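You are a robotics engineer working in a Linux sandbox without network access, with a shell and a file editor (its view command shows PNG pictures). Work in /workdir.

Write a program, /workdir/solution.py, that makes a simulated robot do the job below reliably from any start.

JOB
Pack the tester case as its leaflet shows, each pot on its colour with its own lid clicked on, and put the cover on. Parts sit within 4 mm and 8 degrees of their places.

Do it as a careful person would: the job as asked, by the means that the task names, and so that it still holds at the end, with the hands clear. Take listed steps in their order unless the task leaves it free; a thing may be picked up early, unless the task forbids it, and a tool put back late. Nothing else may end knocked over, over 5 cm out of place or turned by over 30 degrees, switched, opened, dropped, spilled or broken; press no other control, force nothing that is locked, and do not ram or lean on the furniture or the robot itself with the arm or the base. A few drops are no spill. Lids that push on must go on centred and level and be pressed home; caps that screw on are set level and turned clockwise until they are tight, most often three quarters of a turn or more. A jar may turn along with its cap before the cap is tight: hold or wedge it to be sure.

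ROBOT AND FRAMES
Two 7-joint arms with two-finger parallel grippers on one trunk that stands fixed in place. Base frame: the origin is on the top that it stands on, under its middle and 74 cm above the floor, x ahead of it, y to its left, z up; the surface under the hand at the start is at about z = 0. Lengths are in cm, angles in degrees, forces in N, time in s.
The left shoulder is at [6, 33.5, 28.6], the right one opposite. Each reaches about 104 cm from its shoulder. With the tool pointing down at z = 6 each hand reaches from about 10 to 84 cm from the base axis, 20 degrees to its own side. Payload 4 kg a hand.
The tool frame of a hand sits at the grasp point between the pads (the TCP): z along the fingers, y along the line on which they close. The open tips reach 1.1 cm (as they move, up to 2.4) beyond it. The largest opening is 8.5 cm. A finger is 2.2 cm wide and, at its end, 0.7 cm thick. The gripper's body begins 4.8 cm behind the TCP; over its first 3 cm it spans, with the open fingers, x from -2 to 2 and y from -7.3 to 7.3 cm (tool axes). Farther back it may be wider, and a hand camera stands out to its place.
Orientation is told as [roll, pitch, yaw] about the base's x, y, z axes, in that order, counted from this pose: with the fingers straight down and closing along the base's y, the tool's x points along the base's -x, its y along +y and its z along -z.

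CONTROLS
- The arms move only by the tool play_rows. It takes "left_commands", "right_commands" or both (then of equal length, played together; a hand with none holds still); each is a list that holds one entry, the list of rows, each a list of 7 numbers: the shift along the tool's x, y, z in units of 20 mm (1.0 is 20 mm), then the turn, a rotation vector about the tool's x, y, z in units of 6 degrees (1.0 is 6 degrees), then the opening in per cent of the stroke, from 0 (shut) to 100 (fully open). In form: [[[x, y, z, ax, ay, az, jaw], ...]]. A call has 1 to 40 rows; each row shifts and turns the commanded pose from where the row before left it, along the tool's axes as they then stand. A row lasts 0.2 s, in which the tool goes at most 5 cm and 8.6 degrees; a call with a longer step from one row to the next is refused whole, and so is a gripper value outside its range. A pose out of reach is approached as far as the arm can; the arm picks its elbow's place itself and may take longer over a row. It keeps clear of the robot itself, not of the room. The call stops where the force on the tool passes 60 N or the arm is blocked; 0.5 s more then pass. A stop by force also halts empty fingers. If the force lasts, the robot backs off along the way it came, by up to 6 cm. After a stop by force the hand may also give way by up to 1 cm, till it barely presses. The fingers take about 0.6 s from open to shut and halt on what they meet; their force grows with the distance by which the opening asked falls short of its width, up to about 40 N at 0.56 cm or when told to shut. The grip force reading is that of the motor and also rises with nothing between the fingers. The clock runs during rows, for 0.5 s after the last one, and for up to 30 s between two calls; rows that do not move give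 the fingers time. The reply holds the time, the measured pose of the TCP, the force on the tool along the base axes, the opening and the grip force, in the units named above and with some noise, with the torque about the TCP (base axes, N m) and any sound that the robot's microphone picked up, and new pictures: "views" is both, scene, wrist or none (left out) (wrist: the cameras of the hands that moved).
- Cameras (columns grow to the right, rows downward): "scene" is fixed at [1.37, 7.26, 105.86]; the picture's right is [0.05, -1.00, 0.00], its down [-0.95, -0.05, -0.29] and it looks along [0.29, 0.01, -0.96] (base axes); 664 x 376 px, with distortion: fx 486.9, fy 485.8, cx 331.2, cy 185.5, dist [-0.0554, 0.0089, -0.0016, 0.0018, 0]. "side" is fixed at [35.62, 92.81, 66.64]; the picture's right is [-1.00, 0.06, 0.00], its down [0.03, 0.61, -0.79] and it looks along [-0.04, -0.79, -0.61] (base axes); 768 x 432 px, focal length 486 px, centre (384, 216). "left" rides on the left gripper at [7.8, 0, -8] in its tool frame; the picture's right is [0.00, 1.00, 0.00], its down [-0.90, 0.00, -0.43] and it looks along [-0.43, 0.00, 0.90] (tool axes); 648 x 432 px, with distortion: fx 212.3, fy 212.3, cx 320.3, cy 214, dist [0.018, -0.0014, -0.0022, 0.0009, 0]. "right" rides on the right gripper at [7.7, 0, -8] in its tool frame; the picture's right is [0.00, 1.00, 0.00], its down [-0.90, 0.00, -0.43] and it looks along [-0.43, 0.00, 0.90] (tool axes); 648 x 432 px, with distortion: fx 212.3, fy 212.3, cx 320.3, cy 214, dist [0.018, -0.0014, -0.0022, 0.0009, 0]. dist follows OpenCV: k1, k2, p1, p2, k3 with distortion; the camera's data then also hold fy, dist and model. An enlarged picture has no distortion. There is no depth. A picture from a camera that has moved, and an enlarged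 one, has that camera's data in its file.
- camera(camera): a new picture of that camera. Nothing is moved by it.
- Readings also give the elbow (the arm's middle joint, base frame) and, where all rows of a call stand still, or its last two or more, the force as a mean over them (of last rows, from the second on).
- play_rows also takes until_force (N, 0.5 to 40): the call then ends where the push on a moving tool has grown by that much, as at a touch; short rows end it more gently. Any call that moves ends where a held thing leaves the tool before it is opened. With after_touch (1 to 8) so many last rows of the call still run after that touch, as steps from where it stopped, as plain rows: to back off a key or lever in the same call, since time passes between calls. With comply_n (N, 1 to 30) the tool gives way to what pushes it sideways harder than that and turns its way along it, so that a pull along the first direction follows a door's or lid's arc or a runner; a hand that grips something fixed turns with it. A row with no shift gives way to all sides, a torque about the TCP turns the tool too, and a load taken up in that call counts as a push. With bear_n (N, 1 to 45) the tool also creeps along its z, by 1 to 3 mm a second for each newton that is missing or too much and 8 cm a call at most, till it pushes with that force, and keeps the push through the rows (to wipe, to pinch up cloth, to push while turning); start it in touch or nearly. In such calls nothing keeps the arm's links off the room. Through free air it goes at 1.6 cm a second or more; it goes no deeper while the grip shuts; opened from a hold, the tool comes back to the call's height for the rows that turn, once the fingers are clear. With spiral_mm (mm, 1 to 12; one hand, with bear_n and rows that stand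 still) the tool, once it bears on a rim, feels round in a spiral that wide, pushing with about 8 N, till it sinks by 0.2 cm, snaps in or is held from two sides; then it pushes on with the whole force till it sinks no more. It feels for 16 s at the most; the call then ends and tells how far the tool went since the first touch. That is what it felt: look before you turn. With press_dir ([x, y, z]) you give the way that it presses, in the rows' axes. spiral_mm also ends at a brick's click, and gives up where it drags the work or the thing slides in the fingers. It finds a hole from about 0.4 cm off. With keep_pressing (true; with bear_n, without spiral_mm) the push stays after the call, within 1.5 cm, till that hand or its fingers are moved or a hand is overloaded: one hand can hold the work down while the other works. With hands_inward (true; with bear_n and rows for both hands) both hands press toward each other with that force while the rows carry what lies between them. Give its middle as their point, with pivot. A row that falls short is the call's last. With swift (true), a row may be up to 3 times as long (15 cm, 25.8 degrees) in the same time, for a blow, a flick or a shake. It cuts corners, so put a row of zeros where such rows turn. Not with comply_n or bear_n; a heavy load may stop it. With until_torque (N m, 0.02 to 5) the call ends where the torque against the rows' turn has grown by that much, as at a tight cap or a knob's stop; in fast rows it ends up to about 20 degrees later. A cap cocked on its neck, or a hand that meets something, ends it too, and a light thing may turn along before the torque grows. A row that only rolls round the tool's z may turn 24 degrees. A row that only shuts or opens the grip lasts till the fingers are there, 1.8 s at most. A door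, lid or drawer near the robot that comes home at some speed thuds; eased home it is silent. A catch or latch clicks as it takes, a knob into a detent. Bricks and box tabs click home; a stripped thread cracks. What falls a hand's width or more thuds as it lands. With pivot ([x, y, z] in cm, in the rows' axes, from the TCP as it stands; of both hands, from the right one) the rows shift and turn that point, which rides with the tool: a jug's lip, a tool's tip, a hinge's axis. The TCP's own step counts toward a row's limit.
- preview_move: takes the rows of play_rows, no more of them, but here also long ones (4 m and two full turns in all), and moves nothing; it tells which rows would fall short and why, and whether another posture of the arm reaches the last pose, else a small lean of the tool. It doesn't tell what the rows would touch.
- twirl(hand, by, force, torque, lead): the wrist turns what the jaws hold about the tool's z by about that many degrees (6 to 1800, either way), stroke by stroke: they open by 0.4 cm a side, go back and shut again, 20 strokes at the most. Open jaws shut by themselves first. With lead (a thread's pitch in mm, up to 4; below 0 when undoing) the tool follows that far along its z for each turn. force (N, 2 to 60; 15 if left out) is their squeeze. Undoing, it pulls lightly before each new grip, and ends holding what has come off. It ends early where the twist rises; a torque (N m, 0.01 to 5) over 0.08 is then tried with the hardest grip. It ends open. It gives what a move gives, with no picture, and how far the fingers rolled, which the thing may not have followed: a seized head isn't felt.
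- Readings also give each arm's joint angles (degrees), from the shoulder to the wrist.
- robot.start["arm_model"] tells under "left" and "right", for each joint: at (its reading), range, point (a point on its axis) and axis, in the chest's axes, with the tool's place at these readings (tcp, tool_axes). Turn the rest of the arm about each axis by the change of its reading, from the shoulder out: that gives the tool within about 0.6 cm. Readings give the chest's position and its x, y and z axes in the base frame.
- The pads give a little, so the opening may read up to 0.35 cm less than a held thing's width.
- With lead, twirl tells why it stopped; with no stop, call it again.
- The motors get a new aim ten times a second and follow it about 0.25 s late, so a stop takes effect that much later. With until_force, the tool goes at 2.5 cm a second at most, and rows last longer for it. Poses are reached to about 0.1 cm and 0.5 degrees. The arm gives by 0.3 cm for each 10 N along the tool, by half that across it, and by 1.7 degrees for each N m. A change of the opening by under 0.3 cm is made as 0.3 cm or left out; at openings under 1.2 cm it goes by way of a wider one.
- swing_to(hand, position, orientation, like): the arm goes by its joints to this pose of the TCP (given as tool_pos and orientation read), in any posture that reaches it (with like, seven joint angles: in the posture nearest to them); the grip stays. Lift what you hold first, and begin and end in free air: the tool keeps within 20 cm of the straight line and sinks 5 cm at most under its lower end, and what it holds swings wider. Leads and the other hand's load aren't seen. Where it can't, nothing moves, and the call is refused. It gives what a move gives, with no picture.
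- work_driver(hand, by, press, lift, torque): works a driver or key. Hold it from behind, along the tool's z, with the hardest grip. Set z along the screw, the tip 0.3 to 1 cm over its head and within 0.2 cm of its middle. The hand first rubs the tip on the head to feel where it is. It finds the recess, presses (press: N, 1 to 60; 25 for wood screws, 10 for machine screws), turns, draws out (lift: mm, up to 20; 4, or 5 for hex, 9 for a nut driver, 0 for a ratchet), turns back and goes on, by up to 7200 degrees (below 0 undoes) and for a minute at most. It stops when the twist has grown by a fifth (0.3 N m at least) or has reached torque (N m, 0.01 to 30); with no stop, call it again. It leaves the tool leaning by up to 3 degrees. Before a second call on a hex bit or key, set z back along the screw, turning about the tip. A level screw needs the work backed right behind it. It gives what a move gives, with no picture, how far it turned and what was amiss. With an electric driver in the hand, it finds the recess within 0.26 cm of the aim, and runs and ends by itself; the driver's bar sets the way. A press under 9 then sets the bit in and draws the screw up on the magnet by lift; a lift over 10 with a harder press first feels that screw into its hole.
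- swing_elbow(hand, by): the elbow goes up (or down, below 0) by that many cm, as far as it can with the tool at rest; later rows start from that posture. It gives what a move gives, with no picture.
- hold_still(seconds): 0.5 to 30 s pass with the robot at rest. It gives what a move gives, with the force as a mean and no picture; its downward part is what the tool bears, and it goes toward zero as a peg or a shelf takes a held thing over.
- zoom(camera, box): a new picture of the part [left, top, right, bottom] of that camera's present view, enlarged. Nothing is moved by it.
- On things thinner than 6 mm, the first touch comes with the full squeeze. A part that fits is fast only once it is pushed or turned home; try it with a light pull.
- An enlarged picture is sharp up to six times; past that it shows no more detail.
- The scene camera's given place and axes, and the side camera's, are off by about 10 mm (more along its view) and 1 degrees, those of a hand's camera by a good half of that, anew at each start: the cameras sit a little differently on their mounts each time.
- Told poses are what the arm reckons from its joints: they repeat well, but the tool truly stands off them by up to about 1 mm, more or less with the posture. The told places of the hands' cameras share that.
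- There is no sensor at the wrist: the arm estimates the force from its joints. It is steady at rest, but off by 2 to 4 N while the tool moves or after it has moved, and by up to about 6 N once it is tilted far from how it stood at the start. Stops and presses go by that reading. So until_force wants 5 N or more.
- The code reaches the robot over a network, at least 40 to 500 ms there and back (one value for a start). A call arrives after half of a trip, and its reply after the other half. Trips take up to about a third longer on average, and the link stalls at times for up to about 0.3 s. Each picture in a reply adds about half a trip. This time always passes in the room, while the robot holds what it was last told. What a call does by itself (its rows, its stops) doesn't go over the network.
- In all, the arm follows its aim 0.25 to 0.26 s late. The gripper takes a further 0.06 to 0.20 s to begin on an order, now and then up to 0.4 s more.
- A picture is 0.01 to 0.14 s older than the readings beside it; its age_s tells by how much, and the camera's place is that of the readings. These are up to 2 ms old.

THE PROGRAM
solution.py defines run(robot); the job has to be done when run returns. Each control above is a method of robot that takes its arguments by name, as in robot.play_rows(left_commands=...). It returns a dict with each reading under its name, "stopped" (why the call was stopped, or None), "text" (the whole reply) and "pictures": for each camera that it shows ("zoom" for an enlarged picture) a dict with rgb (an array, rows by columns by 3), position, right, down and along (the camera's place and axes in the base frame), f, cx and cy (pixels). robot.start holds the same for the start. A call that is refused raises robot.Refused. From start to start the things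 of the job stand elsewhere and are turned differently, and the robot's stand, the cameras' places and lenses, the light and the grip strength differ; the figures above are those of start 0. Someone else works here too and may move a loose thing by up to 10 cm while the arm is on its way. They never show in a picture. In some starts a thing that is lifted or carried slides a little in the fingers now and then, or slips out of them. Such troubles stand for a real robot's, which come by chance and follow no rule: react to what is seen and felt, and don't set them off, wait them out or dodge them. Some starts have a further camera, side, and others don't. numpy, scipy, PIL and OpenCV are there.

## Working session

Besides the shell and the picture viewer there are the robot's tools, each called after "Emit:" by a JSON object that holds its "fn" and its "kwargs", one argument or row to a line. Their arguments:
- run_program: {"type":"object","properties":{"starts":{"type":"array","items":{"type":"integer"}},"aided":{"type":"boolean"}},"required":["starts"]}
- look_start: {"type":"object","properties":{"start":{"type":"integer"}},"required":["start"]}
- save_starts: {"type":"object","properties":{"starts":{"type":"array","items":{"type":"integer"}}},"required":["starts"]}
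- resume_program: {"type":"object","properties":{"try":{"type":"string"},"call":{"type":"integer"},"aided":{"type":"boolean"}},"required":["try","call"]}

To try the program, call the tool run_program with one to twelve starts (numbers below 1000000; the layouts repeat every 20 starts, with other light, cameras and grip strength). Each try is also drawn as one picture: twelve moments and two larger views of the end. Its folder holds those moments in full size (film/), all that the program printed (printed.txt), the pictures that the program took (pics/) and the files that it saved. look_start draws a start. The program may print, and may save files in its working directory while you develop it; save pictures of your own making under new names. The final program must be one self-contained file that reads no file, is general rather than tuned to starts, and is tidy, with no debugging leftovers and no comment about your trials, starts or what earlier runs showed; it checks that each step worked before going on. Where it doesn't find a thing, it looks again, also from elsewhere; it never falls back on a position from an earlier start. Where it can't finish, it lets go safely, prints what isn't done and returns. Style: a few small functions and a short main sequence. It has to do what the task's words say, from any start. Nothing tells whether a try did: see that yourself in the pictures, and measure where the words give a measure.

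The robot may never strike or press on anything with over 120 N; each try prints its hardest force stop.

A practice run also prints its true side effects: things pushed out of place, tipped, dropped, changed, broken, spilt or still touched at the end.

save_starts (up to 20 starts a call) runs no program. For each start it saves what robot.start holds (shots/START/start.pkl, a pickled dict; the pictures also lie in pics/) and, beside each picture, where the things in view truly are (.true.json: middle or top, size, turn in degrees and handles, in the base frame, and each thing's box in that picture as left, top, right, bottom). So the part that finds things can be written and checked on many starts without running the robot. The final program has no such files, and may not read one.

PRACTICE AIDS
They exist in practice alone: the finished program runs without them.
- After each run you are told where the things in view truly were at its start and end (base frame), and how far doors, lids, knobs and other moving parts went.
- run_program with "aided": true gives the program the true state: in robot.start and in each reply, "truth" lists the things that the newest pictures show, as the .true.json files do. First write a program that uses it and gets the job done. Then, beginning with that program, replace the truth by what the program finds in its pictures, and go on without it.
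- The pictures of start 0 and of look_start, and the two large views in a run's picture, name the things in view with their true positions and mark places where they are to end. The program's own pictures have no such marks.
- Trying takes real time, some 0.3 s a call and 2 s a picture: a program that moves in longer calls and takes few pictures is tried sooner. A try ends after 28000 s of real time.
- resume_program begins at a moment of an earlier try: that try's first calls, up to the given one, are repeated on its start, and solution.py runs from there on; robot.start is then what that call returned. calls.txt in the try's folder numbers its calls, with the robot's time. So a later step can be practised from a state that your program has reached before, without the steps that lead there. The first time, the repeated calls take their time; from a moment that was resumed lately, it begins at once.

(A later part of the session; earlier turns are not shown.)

```bash
cd /workdir && ls && cat build.sh && wc -l src/*.py && cat src/a_geometry.py src/b_models.py
```

```text
__pycache__
base.py
build.sh
bundle.py
bundle2.py
col.py
core.py
fake.py
fitcase.py
geo.py
kin.py
mont.py
off.py
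pics
prof.py
runs
shots
solution.py
src
start0
t_bias.py
t_case.py
t_cover.py
t_crop.py
t_find.py
t_held.py
t_look.py
t_paint.py
t_plan.py
t_replay.py
t_route.py
t_survey.py
tmp
truth.py
#!/bin/bash
cd /workdir; cat src/[a-w]_*.py > core.py; cat core.py src/dev.py "$@" > solution.py; python -m py_compile solution.py
   83 src/a_geometry.py
  246 src/b_models.py
  179 src/c_vision.py
  126 src/d_arm.py
   68 src/dev.py
  182 src/e_bench.py
  175 src/f_finding.py
  273 src/g_handling.py
   46 src/x_collect.py
 1378 total
"""Packs the tester case in the order of its leaflet and puts the cover on.

Every thing is a small painted 3-D model that is fitted to the pictures of the hand cameras.
Lengths are in cm and angles in degrees; poses are 4 x 4 matrices, singly or in stacks.
"""
import copy
import functools
import itertools

import cv2
import numpy as np
from numpy.linalg import inv, norm
from scipy.optimize import least_squares
from scipy.spatial import ConvexHull
from scipy.spatial.transform import Rotation

RANDOM = np.random.default_rng(0)


class Trouble(Exception):
    """A step did not work."""


# ---------------------------------------------------------------- poses

def frame(shift=(0, 0, 0), turn=(0, 0, 0)):
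    """The pose with this shift and rotation vector."""
    shift, turn = np.broadcast_arrays(np.asarray(shift, float), np.radians(turn))
    pose = np.zeros(shift.shape[:-1] + (4, 4))
    pose[..., :3, :3] = Rotation.from_rotvec(turn.reshape(-1, 3)).as_matrix().reshape(turn.shape + (3,))
    pose[..., :3, 3], pose[..., 3, 3] = shift, 1
    return pose


def from_axes(axes, position):
    return np.vstack([np.column_stack([*axes, position]), [0, 0, 0, 1]])


def turn_of(pose):
    return np.degrees(Rotation.from_matrix(pose[..., :3, :3]).as_rotvec())


def about(axis, angles):
    return frame(turn=np.multiply.outer(angles, np.eye(3)['xyz'.index(axis)]))


def products(first, second):
    """Every pose of one stack times every pose of another."""
    return (first.reshape(-1, 1, 4, 4) @ second.reshape(1, -1, 4, 4)).reshape(-1, 4, 4)


def nudge(pose, change):
    """The pose shifted, and turned on the spot, in the axes of the base."""
    moved = frame(turn=change[..., 3:]) @ pose
    moved[..., :3, 3] = pose[..., :3, 3] + change[..., :3]
    return moved


def raised(pose, height):
    return frame([0, 0, height]) @ pose


def carry(pose, points):
    return points @ pose[..., :3, :3].swapaxes(-1, -2) + pose[..., None, :3, 3]


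def tilt(pose):
    return np.degrees(np.arccos(np.clip(pose[..., 2, 2], -1, 1)))


def apart(first, second):
    """The distance and the angle between two poses."""
    return norm((first - second)[..., :3, 3], axis=-1), norm(turn_of(inv(first) @ second), axis=-1)


def line(start, end, step=4.8, turn=8.3):
    """Poses after start that lead straight to end."""
    change = np.r_[end[:3, 3] - start[:3, 3], turn_of(end @ inv(start))]
    count = int(max(norm(change[:3]) / step, norm(change[3:]) / turn)) + 1
    return nudge(start, np.outer(np.arange(1, count + 1) / count, change))


DOWN = about('y', 180)


# ---------------------------------------------------------------- models

COLOURS = ('red', 'orange', 'yellow', 'green', 'blue', 'purple')
PAINTS = {  # ranges of hue, saturation and brightness after white balance
    'red': ((-14, 17), (.3, 2), (.1, 2)), 'orange': ((15, 35), (.57, 2), (.2, 2)),
    'yellow': ((36, 64), (.45, 2), (.2, 2)), 'green': ((62, 145), (.2, 2), (.1, 2)),
    'teal': ((135, 198), (.22, 2), (.1, 2)), 'blue': ((203, 250), (.15, 2), (.1, 2)),
    'purple': ((252, 335), (.15, 2), (.1, 2)), 'wood': ((24, 44), (.34, .66), (.25, 2)),
    'cream': ((33, 66), (.14, .42), (.35, 2)), 'white': ((-200, 200), (-1, .4), (.3, 2)),
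    'dark': ((-200, 200), (-1, 2), (-1, .55)), 'pale': ((-200, 200), (-1, .32), (-1, 2))}
COMMON = {'white': .25, 'pale': .25, 'cream': .5}  # paints that count for less where they are met
WOOD_RGB = np.array([185, 148, 100])
BOARD_TOP, FLOOR, FOAM_TOP = .9, 1.9, 3.3
WELLS = [(x, y) for x in (6.8, 1.4) for y in (8.2, 2.8, -2.6)]
ROLLER_WELLS = [(6.8, -8.3), (1.4, -8.3)]
SLOTS = [(-3.63, 0, 1.6, 6.1, 2.5), (-7.73, 5.5, .88, 4.85, 3), (-7.73, -5.5, .88, 4.85, 3)]


def box(x, y, z):
    return np.array(list(itertools.product(x, y, z)), float)


def cylinder(radius, z, at=(0, 0)):
    rim = complex(*at) + radius * np.exp(2j * np.pi * np.arange(16) / 16)
    return np.array([(p.real, p.imag, height) for p in rim for height in z])


def planes(corners):
    return np.unique(ConvexHull(corners).equations.round(4), axis=0)


def loft(profile, core=(0, 0), at=(0, 0)):
    """A skin round a core rectangle, from rows of radius, height and the paint that follows."""
    rim = np.exp(2j * np.pi * (np.arange(40) + .5) / 40)
    corner = np.sign(rim.real) * core[0] + 1j * np.sign(rim.imag) * core[1]
    rings = np.array([complex(*at) + radius * rim + corner * (radius > 0) for radius, *_ in profile])
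    heights = np.array([[row[1]] * len(rim) for row in profile])
    return np.stack([rings.real, rings.imag, heights], -1), [row[2] for row in profile[:-1]]


def block(half, z, radius, top, side, at=(0, 0)):
    """The skin of a box with rounded edges."""
    bend = [(max(radius * np.sin(a), .001), radius * (1 - np.cos(a))) for a in np.radians([0, 30, 60, 90])]
    profile = [(0, z[0], side)] + [(r, z[0] + dz, side) for r, dz in bend]
    profile += [(r, z[1] - dz, top) for r, dz in bend[::-1]] + [(0, z[1])]
    return loft(profile, np.subtract(half, radius), at)


def patch(half, z, paint, at=(0, 0)):
    """The skin of a flat painted rectangle."""
    return loft([(.02, z, 'margin'), (.01, z, paint), (0, z)], half, at)


class Shape:
    """Painted faces with sample dots, the edges between the faces, and convex solids."""

    def __init__(self, skins, solids, key=None, clear=False, bores=np.zeros((0, 3)), fine=.12):
        self.key, self.clear, self.bores = key, clear, bores
        self.corners, self.solids = np.vstack(solids), [planes(solid) for solid in solids]
        self.radius = norm(self.corners, axis=1).max()
        self.spacing = .1 + self.radius / 40
        quads, paints, sides = [], [], []
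        for rings, band_paints in skins:
            ahead = np.roll(rings, -1, 1)
            number = len(paints) + np.arange(rings[1:, :, 0].size).reshape(len(rings) - 1, -1)
            quads.append(np.stack([rings[:-1], ahead[:-1], ahead[1:], rings[1:]], 2).reshape(-1, 4, 3))
            paints += [face for paint in band_paints for face in np.broadcast_to(paint, rings.shape[1])]
            sides += [(face, other, 1) for face, other in zip(number[1:].flat, number[:-1].flat)]
            sides += [(face, other, 3) for face, other in zip(number.flat, np.roll(number, 1, 1).flat)]
        quads, paints = np.concatenate(quads), np.array(paints)
        normals = np.cross(quads[:, 2] - quads[:, 0], quads[:, 3] - quads[:, 1]) / 2
        areas = norm(normals, axis=1) + 1e-12
        self.normals, self.middles = normals / areas[:, None], quads.mean(1)
        self.ranges = np.array([PAINTS.get(paint, np.zeros((3, 2))) for paint in paints], float)
        self.sample_edges(quads, paints, np.array(sides), fine)
        self.sample_faces(quads, paints, areas)

    def sample_edges(self, quads, paints, sides, fine):
        starts = quads[sides[:, 0], 0]
        runs = quads[sides[:, 0], sides[:, 2]] - starts
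        counts = norm(runs, axis=1) / np.clip(norm(runs, axis=1) / 12, fine, self.spacing)
        marks = np.arange(counts.sum())
        edge = np.searchsorted(counts.cumsum()[:-1], marks, 'right')
        self.tangents = runs[edge] / norm(runs[edge], axis=1)[:, None]
        self.edges = starts[edge] + runs[edge] * (1 - (counts.cumsum()[edge] - marks) / counts[edge])[:, None]
        self.between = sides[edge, :2]
        self.border = np.not_equal(*paints[self.between].T)

    def sample_faces(self, quads, paints, areas, count=160):
        kinds = np.unique(np.char.add(paints, np.where(abs(self.normals[:, 2]) > .9, ' end', '')), return_inverse=True)[1]
        share = areas / np.bincount(kinds, areas)[kinds] ** .5 * np.isin(paints, list(PAINTS))
        ends = np.cumsum(share + 1e-12)
        face = np.searchsorted(ends, (np.arange(count) + .5) / count * ends[-1])
        u, v = RANDOM.random((2, count, 1))
        a, b, c, d = quads[face].swapaxes(0, 1)
        self.dots = (1 - v) * (a + u * (b - a)) + v * (d + u * (c - d))
        self.dot_normals, self.dot_paints, self.dot_ranges = self.normals[face], paints[face], self.ranges[face]
        self.dot_worths = np.array([COMMON.get(paint, 1) for paint in self.dot_paints])

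    def outline(self, eye):
        """Which edge samples show as a contour or a change of paint, and which of their two faces show."""
        facing = (((eye - self.middles) * self.normals).sum(1) > 0)[self.between]
        return (facing.sum(1) == 1) | (facing.all(1) & self.border), facing


def case_shape():
    hull = [loft([(.01, z, 'shell'), (0, z)], half)[0][0] for half, z in
            (((10.15, 11.95), BOARD_TOP), ((10.15, 11.95), FLOOR), ((9.5, 11.3), FOAM_TOP), ((0, 0), FOAM_TOP))]
    skins = [(np.array(hull), ['shell'] * 3), loft([(.01, FOAM_TOP, 'dark'), (0, FOAM_TOP)], (9.4, 11.2))]
    bores = np.column_stack([WELLS + ROLLER_WELLS, [1.85] * 6 + [1.55] * 2])
    for (*at, radius), paint in zip(bores, COLOURS + ('base',) * 2):
        skins.append(loft([(radius + .1, FOAM_TOP, 'dark'), (radius, FOAM_TOP, 'dark'), (radius, FLOOR)], at=at))
        skins.append(loft([(1.6, FLOOR, 'base'), (1.5, FLOOR, paint), (0, FLOOR)], at=at))
    solids = [box((-10.15, 10.15), (-11.95, 11.95), (BOARD_TOP, FLOOR)), box((-9.5, 9.5), (-11.3, 11.3), (FLOOR, FOAM_TOP))]
    for (x, y, wide, long, gap), side in itertools.product(SLOTS, (1, -1)):
        solids.append(box((x - wide - .3, x + wide + .3), (y + side * gap, y + side * (long + .3)), (FOAM_TOP, 3.8)))
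    return Shape(skins, solids, 'blue', bores=bores, fine=.5)


def pot_shape(colour):
    label = [colour] * 27 + ['pale'] * 13
    profile = [(0, -2, 'white'), (1.7, -2, 'white'), (1.8, -1.9, 'white'), (1.8, -1.6, colour), (1.8, -1.24, label),
               (1.8, .57, colour), (1.8, .96, 'white'), (1.8, 1.2, 'white'), (1.6, 1.25, 'white'), (1.47, 2, 'white'), (1.05, 2, colour), (0, 2)]
    return Shape([loft(profile)], [cylinder(1.8, (-2, 1.2)), cylinder(1.55, (1.2, 2))], colour)


def lid_shape(colour):
    profile = [(0, -.6), (1.8, -.6), (1.9, -.5), (1.9, .5), (1.8, .6), (0, .6)]
    return Shape([loft([row + (colour,) for row in profile])], [cylinder(1.9, (-.6, .6))], colour)


def roller_shape():
    profile = [(0, -2.5, 'dark'), (.3, -2.5, 'yellow'), (.6, -2.5, 'cream'), (1.32, -2.5, 'cream'), (1.5, -2.3, 'cream'),
               (1.5, 2.3, 'cream'), (1.32, 2.5, 'cream'), (.6, 2.5, 'yellow'), (.3, 2.5, 'dark'), (0, 2.5)]
    return Shape([loft(profile)], [cylinder(1.5, (-2.5, 2.5))], 'cream')


def swatch_shape():
    skins = [block((6, 1.5), (-.7, .7), .14, 'card', 'card'), loft([(.01, .7, 'white'), (0, .7)], (1, 1.3), (4.8, 0))]
    skins += [patch((.65, 1.13), .71, colour, (2.94 - 1.5 * k, 0)) for k, colour in enumerate(COLOURS)]
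    return Shape(skins, [box(np.linspace(-6, 6, 7), (-1.5, 1.5), (-.7, .7))], 'green')


def brush_shape():
    pieces = [(-1.91, 2.87, .61, .61, .45, 'teal'), (1.77, .81, .81, .61, .15, 'pale'), (3.68, 1.1, .76, .5, .25, 'wood')]
    return Shape([block((long, wide), (-tall, tall), radius, paint, paint, (x, 0)) for x, long, wide, tall, radius, paint in pieces],
                 [box((x - long, x, x + long), (-wide, wide), (-tall, tall)) for x, long, wide, tall, *_ in pieces], 'teal')


def cover_shape():
    skins = [block((11.75, 9.95), (-4.1, 1.8), .01, 'glass', 'glass'), block((4, .79), (1.8, 4.15), .28, 'wood', 'wood'),
             loft([(5, 1.8, 'pale'), (2, 1.8)], (4, .8))]
    solids = [box(np.linspace(-11.75, 11.75, 9), np.linspace(-9.95, 9.95, 7), (-4.1, 1.8)), box((-4, 4), (-.8, .8), (1.8, 4.15))]
    return Shape(skins, solids, 'wood', clear=True)


def board_shape():
    skins = [block((16.5, 42.5), (0, BOARD_TOP), .01, 'top', 'shade'), loft([(4, 0, 'pale'), (.5, 0)], (16.5, 42.5)),
             loft([(3, BOARD_TOP, 'wood'), (.01, BOARD_TOP)], (13, 39))]
    return Shape(skins, [box((-16.5, 16.5), (-42.5, 42.5), (-1, BOARD_TOP))])


class Thing:
    """A shape and where it is believed to be."""

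    def __init__(self, name, shape, pose=None):
        self.name, self.shape, self.pose = name, shape, pose

    def corners(self):
        return carry(self.pose, self.shape.corners)

    def distance(self, points):
        """How far the points are from the thing; below 0 inside it."""
        local = carry(inv(self.pose), points)
        return np.min([(local @ solid[:, :3].T + solid[:, 3]).max(-1) for solid in self.shape.solids], 0)

    def hides(self, eye, points, margin):
        """Which points the thing, grown by a margin, hides from the eye."""
        local, hidden = carry(inv(self.pose), np.vstack([eye, points])), np.zeros(len(points), bool)
        if all(norm(np.cross(local[0], local[1:]), axis=1) > (self.shape.radius + 1) * norm(local[1:] - local[0], axis=1)):
            return hidden
        for solid in self.shape.solids:
            heights = local @ solid[:, :3].T + solid[:, 3] - margin
            fall = heights[0] - heights[1:] + 1e-9
            crossing = heights[0] / fall
            hidden |= np.where(fall > 0, crossing, 0).max(1) < np.where(fall < 0, crossing, 1).min(1).clip(max=1)
        eye, ends, bores = local[0], local[1:], self.shape.bores
        mouths = ends + (eye - ends) * ((FOAM_TOP - ends[:, 2:]) / (eye[2] - ends[:, 2:])).clip(min=0)
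        return hidden & (norm(mouths[:, None, :2] - bores[:, :2], axis=-1) > bores[:, 2] - .05).all(1)


class Part(Thing):
    """A thing to be packed. While a hand or the case holds it, its pose follows that holder."""

    def __init__(self, name, shape, seat, depth, rests, symmetries, width, grips):
        self.seat, self.depth, self.rests, self.symmetries = seat, depth, rests, symmetries
        self.width, self.grips, self.holder, self.last = width, grips, None, None
        self.clicks = name.endswith('lid')
        super().__init__(name, shape)

    @property
    def pose(self):
        return self.offset if self.holder is None else self.holder.pose @ self.offset

    @pose.setter
    def pose(self, pose):
        self.offset = pose if self.holder is None else inv(self.holder.pose) @ pose

    def pass_to(self, holder):
        pose, self.holder = self.pose, holder
        self.pose = pose

    def forget(self):
        self.last, self.holder, self.offset = self.pose, None, None


def grips(width, depths, leans, along=(0,), turns=(0,)):
    """Tool poses that close along a part's y, lean about it, and reach down to these heights of the part."""
    poses = []
    for lowest, lean, x, turn in itertools.product(depths, leans, along, turns):
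        sine = np.sin(np.radians(lean))
        corner = np.clip(1.2 * sine, -.7, .7)
        on_pad = frame([corner, 0, -tip_reach(width)])
        poses.append(frame([x, 0, lowest + 1.1 * abs(sine) - corner * sine]) @ about('z', turn) @ about('y', lean) @ DOWN @ on_pad)
    return np.array(poses)


def leaflet():
    """The parts in the order of the leaflet."""
    spin, flat, flip = about('z', np.arange(0, 360, 15)), about('y', [0]), about('x', [0, 180])
    steep, slight = (0, -15, 15, -30, 30, -45, 45, -60, 60), (0, -12, 12, -25, 25)
    parts = [Part(f'{colour} pot', pot_shape(colour), frame([*well, 3.9]), 1.4, about('y', [0, 90, 180]), spin, 3.6,
                  grips(3.6, (-.2,), steep)) for colour, well in zip(COLOURS, WELLS)]
    parts += [Part(f'{colour} lid', lid_shape(colour), frame([*well, 5.7]), .8, flat, spin, 3.8,
                   grips(3.8, (-.35, -.1), slight)) for colour, well in zip(COLOURS, WELLS)]
    roller, brush = roller_shape(), brush_shape()
    parts += [Part('roller', roller, frame([*well, 4.4]), 1.4, about('y', [0, 90]), products(spin, flip), 3,
                   grips(3, (-.1,), steep)) for well in ROLLER_WELLS]
    parts += [Part('swatch book', swatch_shape(), frame([*SLOTS[0][:2], 4], [0, 0, 90]), .5, flat, flat, 3,
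                   grips(3, (-.35, 0), slight, (0, -1, 1), (0, 180)))]
    parts += [Part('brush', brush, frame([*slot[:2], 3.9], [0, 0, -90]), .5, flat, flip, 1.2,
                   grips(1.2, (-.35, -.2), slight, (-.5, -1.5), (0, 180))) for slot in SLOTS[1:]]
    return parts + [Part('cover', cover_shape(), frame([0, 0, 6], [0, 0, 90]), 1.4, flat, about('z', [0, 180]), 1.6,
                         grips(1.6, (2.3,), slight))]
```

```bash
cd /workdir && cat src/c_vision.py src/d_arm.py
```

```text
# ---------------------------------------------------------------- vision

GOOD_FIT = .8
CROWD = 2.5


def evidence(hsv, ranges):
    """From -1 to 1: how well these colours lie within the ranges of a paint."""
    away = abs(hsv - np.mean(ranges, -1))
    away[..., 0] = 180 - abs(180 - away[..., 0])
    return np.clip(((np.ptp(ranges, axis=-1) / 2 - away) / (3, .05, .05)).min(-1), -1, 1)


def camera_pose(picture):
    return from_axes([picture[axis] for axis in ('right', 'down', 'along')], picture['position'])


class View:
    """A picture of a hand camera, without distortion and with the hand's own parts masked."""

    def __init__(self, picture, arm):
        self.f, self.centre, rgb = picture['f'], np.array([picture['cx'], picture['cy']]), picture['rgb']
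        if 'dist' in picture:
            lens = np.array([[self.f, 0, picture['cx']], [0, self.f, picture['cy']], [0, 0, 1]])
            rgb = cv2.undistort(rgb, lens, np.array(picture['dist'], float))
        self.rgb = cv2.GaussianBlur(np.float32(rgb * arm.gains / 255), (0, 0), .8)
        self.hsv, self.glare = cv2.cvtColor(self.rgb, cv2.COLOR_RGB2HSV), rgb.min(-1) > 235
        self.arm, self.told = arm, camera_pose(picture)
        self.mask = np.pad(np.ones(np.subtract(rgb.shape[:2], 10), np.uint8), 5)
        for solid in finger_solids(arm.gap, .12) + PALM[:1]:
            outline = np.int32(self.project(carry(arm.pose, solid)))
            cv2.fillConvexPoly(self.mask, cv2.convexHull(outline), 0)

    @property
    def camera(self):
        return self.told @ self.arm.mount

    @property
    def eye(self):
        return self.camera[:3, 3]

    def dehazed(self, thing):
        """This view without the milky veil that lies over the dark faces of the thing."""
        at, view = self.pixels(carry(thing.pose, thing.shape.dots[thing.shape.dot_paints == 'dark'])), copy.copy(self)
        if self.mask[at].any():
            veil = np.median(self.rgb[at][self.mask[at] > 0], 0)
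            view.rgb = np.sqrt(np.clip(3 * (self.rgb ** 2 - veil ** 2) + .05, 0, 1))
            view.hsv = cv2.cvtColor(view.rgb, cv2.COLOR_RGB2HSV)
        return view

    def project(self, points):
        local = carry(inv(self.camera), points)
        return self.centre + self.f * local[..., :2] / local[..., 2:].clip(min=.5)

    def cast(self, pixels, height):
        """The points at this height that these pixels show."""
        rays = np.column_stack([(pixels - self.centre) / self.f, np.ones(len(pixels))]) @ self.camera[:3, :3].T
        return self.eye + rays * (height - self.eye[2]) / rays[:, 2:].clip(max=-.01)

    def pixels(self, points):
        column, row = np.moveaxis(self.project(points).round().astype(int), -1, 0)
        return row.clip(0, self.mask.shape[0] - 1), column.clip(0, self.mask.shape[1] - 1)

    def blobs(self, paint):
        """The middle pixels of the patches of a paint."""
        found = np.uint8(evidence(self.hsv, PAINTS[paint]) > .3) & self.mask
        _, _, sizes, middles = cv2.connectedComponentsWithStats(cv2.morphologyEx(found, cv2.MORPH_OPEN, np.ones((3, 3))))
        return middles[1:][sizes[1:, -1] * (norm(self.cast(middles[1:], 2) - self.eye, axis=1) / self.f) ** 2 > 1]

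    def votes(self, shape, poses):
        """For each pose and sample dot: how much it shows, and how well its paint agrees."""
        dots = carry(poses, shape.dots)
        sight = self.eye - dots
        facing = (sight * (shape.dot_normals @ poses[..., :3, :3].swapaxes(-1, -2))).sum(-1) / norm(sight, axis=-1)
        at = self.pixels(dots)
        return facing.clip(min=0) * self.mask[at] * ~self.glare[at], evidence(self.hsv[at], shape.dot_ranges).clip(max=shape.dot_worths)

    def shows(self, points, thing, others):
        shown = self.mask[self.pixels(points)] > 0
        for other in others:
            if not other.shape.clear:
                shown &= ~other.hides(self.eye, points, -.1 if other is thing else .15)
        return shown

    def match(self, thing, others, reach):
        """Points on the thing's visible edges, their normals in the picture, the edges found there and their strength."""
        shape = thing.shape
        used, facing = shape.outline(carry(inv(thing.pose), self.eye[None]))
        used[used] = self.shows(carry(thing.pose, shape.edges[used]), thing, others)
        local, faces = shape.edges[used], shape.between[used]
        if not used.any():
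            return local, local[:, :2], local[:, :2], local[:, 0]
        points = carry(thing.pose, local)
        pixels = self.project(points)
        along = self.project(carry(thing.pose, local + .01 * shape.tangents[used])) - pixels
        normals = along[:, ::-1] * (1, -1) / (norm(along, axis=1, keepdims=True) + 1e-9)
        scale = self.f / norm(points - self.eye, axis=1, keepdims=True)
        span, steps = np.maximum(reach * scale, 2) * normals, np.linspace(-1, 1, 33)
        trail = pixels[:, None] + steps[:, None] * span[:, None]
        slope = norm(np.subtract(*self.beside(trail, normals * .7)), axis=-1)
        ahead, behind = self.beside(trail, normals * np.maximum(1.5, scale / 16), cv2.COLOR_RGB2HSV)
        sides = np.sign(((self.project(carry(thing.pose, shape.middles[faces])) - pixels[:, None]) * normals[:, None]).sum(-1))
        change = [evidence(ahead, ranges) - evidence(behind, ranges) for ranges in shape.ranges[faces.T][:, :, None]]
        painted = ((sides * facing[used]).T[..., None] * change).sum(0).clip(-1, 2)
        peak = (slope[:, 1:-1] >= slope[:, :-2]) & (slope[:, 1:-1] >= slope[:, 2:]) & (slope[:, 1:-1] > .012)
        best = (peak * (slope ** .5 * np.exp(painted / 2 - steps ** 2))[:, 1:-1]).argmax(1)
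        before, top, after = np.take_along_axis(slope, best[:, None] + np.arange(3), 1).T
        shift = steps[best + 1] + ((after - before) / (2 * top - before - after + 1e-9)).clip(-1, 1) / 32
        shift[~peak.any(1)] = 50
        across, beside = abs((pixels[:, None] - pixels) @ np.stack([normals, normals[:, ::-1] * (1, -1)], -1)).transpose(2, 0, 1)
        crowded = (across > .5) & (across < CROWD) & (beside < .6 * shape.spacing * scale)
        found = points, normals / np.maximum(reach / 4 * scale, .4), pixels + shift[:, None] * span, (top / .08).clip(max=1)
        return [item[~crowded.any(1)] for item in found]

    def beside(self, trail, offset, code=None):
        sides = [cv2.remap(self.rgb, np.float32(trail + sign * offset[:, None]), None, cv2.INTER_CUBIC) for sign in (1, -1)]
        return [cv2.cvtColor(side, code) for side in sides] if code else sides


def score(shape, poses, views):
    """How well the paints agree with the views in each pose."""
    weights, votes = np.concatenate([view.votes(shape, poses) for view in views], -1)
    return (weights * votes).sum(-1) / (weights.sum(-1) + 15)


def search(shape, poses, views, freedom, settle=lambda poses: poses, weight=1 / 6):
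    """The pose near one of these whose paints agree best with the views; low poses are the likelier."""
    for spread in (1, .7, .45, .3, .2, .1):
        seeds = poses[np.arange(max(120, 12 * len(poses))) % len(poses)]
        changes = RANDOM.normal(0, spread, (len(seeds), len(freedom))) @ freedom
        poses = settle(np.concatenate([poses, nudge(seeds, changes)]))
        poses = poses[np.argsort(poses[:, 2, 3] * weight - score(shape, poses, views))[:int(3 + 12 * spread)]]
    return poses[0]


def agreement(thing, views, others):
    """How much of the thing the views show, and how well that agrees with its paints (-1 to 1)."""
    shown = agreed = 0
    for view in views:
        weights, votes = view.votes(thing.shape, thing.pose)
        weights *= view.shows(carry(thing.pose, thing.shape.dots), thing, others)
        shown, agreed = shown + weights.sum(), agreed + weights @ votes
    return shown, agreed / (shown + 1e-9)


def fit(thing, views, others, freedom, reach=.3, riders=()):
    """Moves the thing, with its riders, onto the edges in the views. Returns the share of its edges that are met."""
    start, amounts = thing.pose, np.zeros(len(freedom))
    probes, pairs = np.vstack([amounts, .01 * np.eye(len(freedom))]), list(itertools.product(views, [thing, *riders]))
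    for span in (reach, reach * .6, max(reach * .3, .1), .1):
        matches = [view.match(member, others, span) for view, member in pairs]
        for _ in range(4):
            shifts = nudge(start, (amounts + probes) @ freedom) @ inv(thing.pose)
            misses = np.hstack([((view.project(carry(shifts, points)) - found) * normals).sum(-1)
                                for (view, _), (points, normals, found, _) in zip(pairs, matches)])
            slopes, weights = (misses[1:] - misses[0]) / .01, .2 / (1 + misses[0] ** 2 / 4) ** 2
            amounts -= np.linalg.solve(slopes * weights @ slopes.T + np.eye(len(freedom)),
                                       slopes * weights @ misses[0] + amounts)
        thing.pose = nudge(start, amounts @ freedom)
    return np.hstack([match[3] for match in matches]) @ (abs(misses[0]) < 2) / (misses.shape[1] + 5)


def best_fit(thing, views, others, freedom, reach, riders=(), tries=5, hint=None, enough=GOOD_FIT):
    """Fits the thing from its pose, from a hint and from poses round them, till it fits well. Returns that share."""
    start, results = thing.pose, []
    for k in range(1, tries + 1):
        support = fit(thing, views, others, freedom, reach, riders)
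        distance, angle = apart(start, thing.pose)
        oddness = (distance + np.radians(angle) * thing.shape.radius) / 15
        results.append((support + agreement(thing, views, others)[1] / 2 - oddness, support, thing.pose))
        _, support, best = max(results, key=lambda result: result[0])
        if support > enough:
            break
        scatter = RANDOM.normal(0, (k - 1) % 3, len(freedom)) @ freedom
        thing.pose = hint if k == 2 and hint is not None else nudge(best if k % 2 else start, scatter)
    thing.pose = best
    return support


# ---------------------------------------------------------------- arms

FULL_GAP = 8.5
PALM = [cylinder(3.8, (-6.5, -13)), box((-5.8, 0), (-1.8, 1.8), (-7.2, -11.3)),
        box((6.4, 10.8), (-2.2, 2.2), (-7.5, -12)), box((0, 7.5), (-4.7, 4.7), (-13.5, -17))]
LINK_RADII = np.array([8.5, 6, 5.5, 6.5, 8.5, 6, 5, 5.5, 6.5, 5.5, 5.5, 8, 8])


def tip_reach(gap):
    """How far the finger tips stand beyond the TCP."""
    return np.sqrt(5.67 ** 2 - (gap / 2 - .54) ** 2) - 3.18


def finger_solids(gap, grown=0.):
    half, tip = gap / 2 - grown, tip_reach(gap) + grown
    pad = [(half, tip), (half + .75 + 2 * grown, tip), (half + 1.4, tip - 1.3), (half + 1.4, tip - 3.8), (half, tip - 3.8)]
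    links = [(half + .2, tip - 3.8), (half + 1.4, tip - 3), (half + 3.1, tip - 4.8), (7, -6.5), (7, -9), (.7, -8)]
    return [np.array([(x, side * y, z) for y, z in section for x in (-wide - grown, wide + grown)])
            for side in (1, -1) for section, wide in ((pad, 1.1), (links, 1.8))]


def spread_points(solids):
    """Points at the corners of the solids and between them."""
    points = [a + share * (b - a) for solid in solids for a, b in itertools.combinations(solid, 2)
              for share in (0, .25, .5, .75, 1)]
    grid = np.array([point / (.35 if point[2] > -1.5 else 1.5) for point in points]).round()
    return np.array(points)[np.unique(grid, axis=0, return_index=True)[1]]


class Arm:
    """One arm: its readings, its kinematics and its moves."""

    def __init__(self, robot, side):
        model, chest = robot.start['arm_model'][side], from_axes(robot.start['chest axes'], robot.start['chest position'])
        self.robot, self.side, self.mount, self.gains = robot, side, np.eye(4), np.ones(3)
        self.rest, self.limits = np.array(model['at']), np.array(model['range'])
        self.tool = chest @ from_axes(model['tool_axes'], model['tcp'])
        self.places, self.axes = carry(chest, np.array(model['point'])), model['axis'] @ chest[:3, :3].T
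        self.twists = [np.vstack([np.column_stack([np.cross(np.eye(3), axis), np.cross(place, axis)]), np.zeros(4)])
                       for place, axis in zip(self.places, self.axes)]
        self.snaps = 0
        self.read(robot.start)
        self.opening, picture = FULL_GAP, robot.start['pictures'][side]
        self.camera_in_hand, self.parked = inv(self.pose) @ camera_pose(picture), self.angles
        view = View(picture, self)
        self.gains = WOOD_RGB / 255 / np.median(view.rgb[evidence(view.hsv, PAINTS['wood']) * view.mask > 0], 0)

    def read(self, reply):
        self.reply, self.gap = reply, reply[self.side + '_finger_gap']
        self.snaps += 'snap' in str(reply.get('heard'))
        self.angles = np.array(reply[self.side + '_joint angles'])
        turn = Rotation.from_euler('xyz', reply[self.side + '_orientation'], degrees=True).as_rotvec(degrees=True)
        self.pose = frame(reply[self.side + '_tool_pos'], turn) @ DOWN

    def chain(self, angles):
        """Tool poses, joint places and joint axes for rows of joint angles."""
        link, places, axes = np.tile(np.eye(4), (len(angles), 1, 1)), [], []
        for place, axis, twist, angle in zip(self.places, self.axes, self.twists, np.radians(angles - self.rest).T):
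            places.append(link[:, :3, :3] @ place + link[:, :3, 3])
            axes.append(link[:, :3, :3] @ axis)
            link = link @ (np.eye(4) + np.sin(angle)[:, None, None] * twist + (1 - np.cos(angle))[:, None, None] * twist @ twist)
        return link @ self.tool, np.stack(places, 1), np.stack(axes, 1)

    def solve(self, poses, angles, steps, free=np.ones(7)):
        """Joint angles for the poses by least-norm steps, and whether they get there."""
        for _ in range(steps):
            tools, places, axes = self.chain(angles)
            error = np.hstack([(poses - tools)[:, :3, 3] / 100, np.radians(turn_of(poses @ inv(tools)))])
            slopes = np.dstack([np.cross(axes, tools[:, None, :3, 3] - places) / 100, axes]) * free[:, None]
            step = np.degrees(slopes @ np.linalg.solve(slopes.swapaxes(1, 2) @ slopes + 1e-5 * np.eye(6), error[..., None]))[..., 0]
            angles = angles + step / np.maximum(1, abs(step).max(1, keepdims=True) / 35)
        return angles, norm(error, axis=1) < .005

    def upright(self, poses, swivel=0):
        """Joint angles for the poses with the elbow on top, and whether they get there."""
        x, y, _ = (carry(poses, np.array([[0, 0, -31.]]))[:, 0] - self.places[1]).T
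        angles = np.tile([0, 20., swivel, 100, 0, 60, 0], (len(poses), 1))
        angles[:, 0] = np.degrees(np.arctan2(y, x)) * self.axes[0, 2] + swivel
        angles, reached = self.solve(poses, angles, 12, np.arange(7) != 2)
        return (angles + 180) % 360 - 180, reached

    def spheres(self, angles):
        """The middles of a row of spheres that enclose the arm."""
        tools, places, _ = self.chain(angles)
        ends = [places[:, 1], places[:, 3], places[:, 5], tools[:, :3, 3]]
        shares = [(k, share) for k in range(2) for share in (0, .25, .5, .75)] + [(2, s) for s in (0, .2, .4, .6, .8)]
        return np.stack([ends[k] + share * (ends[k + 1] - ends[k]) for k, share in shares], 1)

    def play(self, poses, opening=None, rest=0, **options):
        """Takes the TCP through these poses, with the jaws at this opening."""
        self.opening = self.opening if opening is None else min(opening, FULL_GAP)
        corners = [self.pose, *poses, *[poses[-1]] * rest]
        path = np.concatenate([[self.pose], *map(line, corners, corners[1:])])
        steps = inv(path[:-1]) @ path[1:]
        rows = np.column_stack([steps[:, :3, 3] / 2, turn_of(steps) / 6, np.full(len(steps), 100 * self.opening / FULL_GAP)])
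        for first in range(0, len(rows), 40):
            self.read(self.robot.play_rows(**{self.side + '_commands': [rows[first:first + 40].tolist()]}, **options))
            if self.reply['stopped']:
                break

    def swing(self, angles):
        """Goes by the joints to this posture."""
        pose = self.chain(angles[None])[0][0]
        orientation = Rotation.from_matrix((pose @ DOWN)[:3, :3]).as_euler('xyz', degrees=True)
        try:
            self.read(self.robot.swing_to(hand=self.side, position=pose[:3, 3].tolist(),
                                          orientation=orientation.tolist(), like=angles.tolist()))
        except self.robot.Refused as refusal:
            raise Trouble(refusal)
        if self.reply['stopped']:
            raise Trouble(self.reply['stopped'])

    def view(self, points=None):
        """A new picture: the whole of it, or enlarged to show these points."""
        if points is None:
            return View(self.robot.camera(camera=self.side)['pictures'][self.side], self)
        whole = self.robot.start['pictures'][self.side]
        local = carry(inv(self.pose @ self.camera_in_hand @ self.mount), points)
        pixels = (whole['cx'], whole['cy']) + whole['f'] * local[:, :2] / local[:, 2:].clip(min=.5)
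        size = np.array(whole['rgb'].shape[1::-1])
        half = size / 2 * np.clip((np.ptp(pixels, axis=0) / size).max(), 1 / 5, 1)
        middle = np.clip((pixels.min(0) + pixels.max(0)) / 2, half, size - half)
        edges = np.r_[middle - half, middle + half].astype(int).tolist()
        return View(self.robot.zoom(camera=self.side, box=edges)['pictures']['zoom'], self)
```

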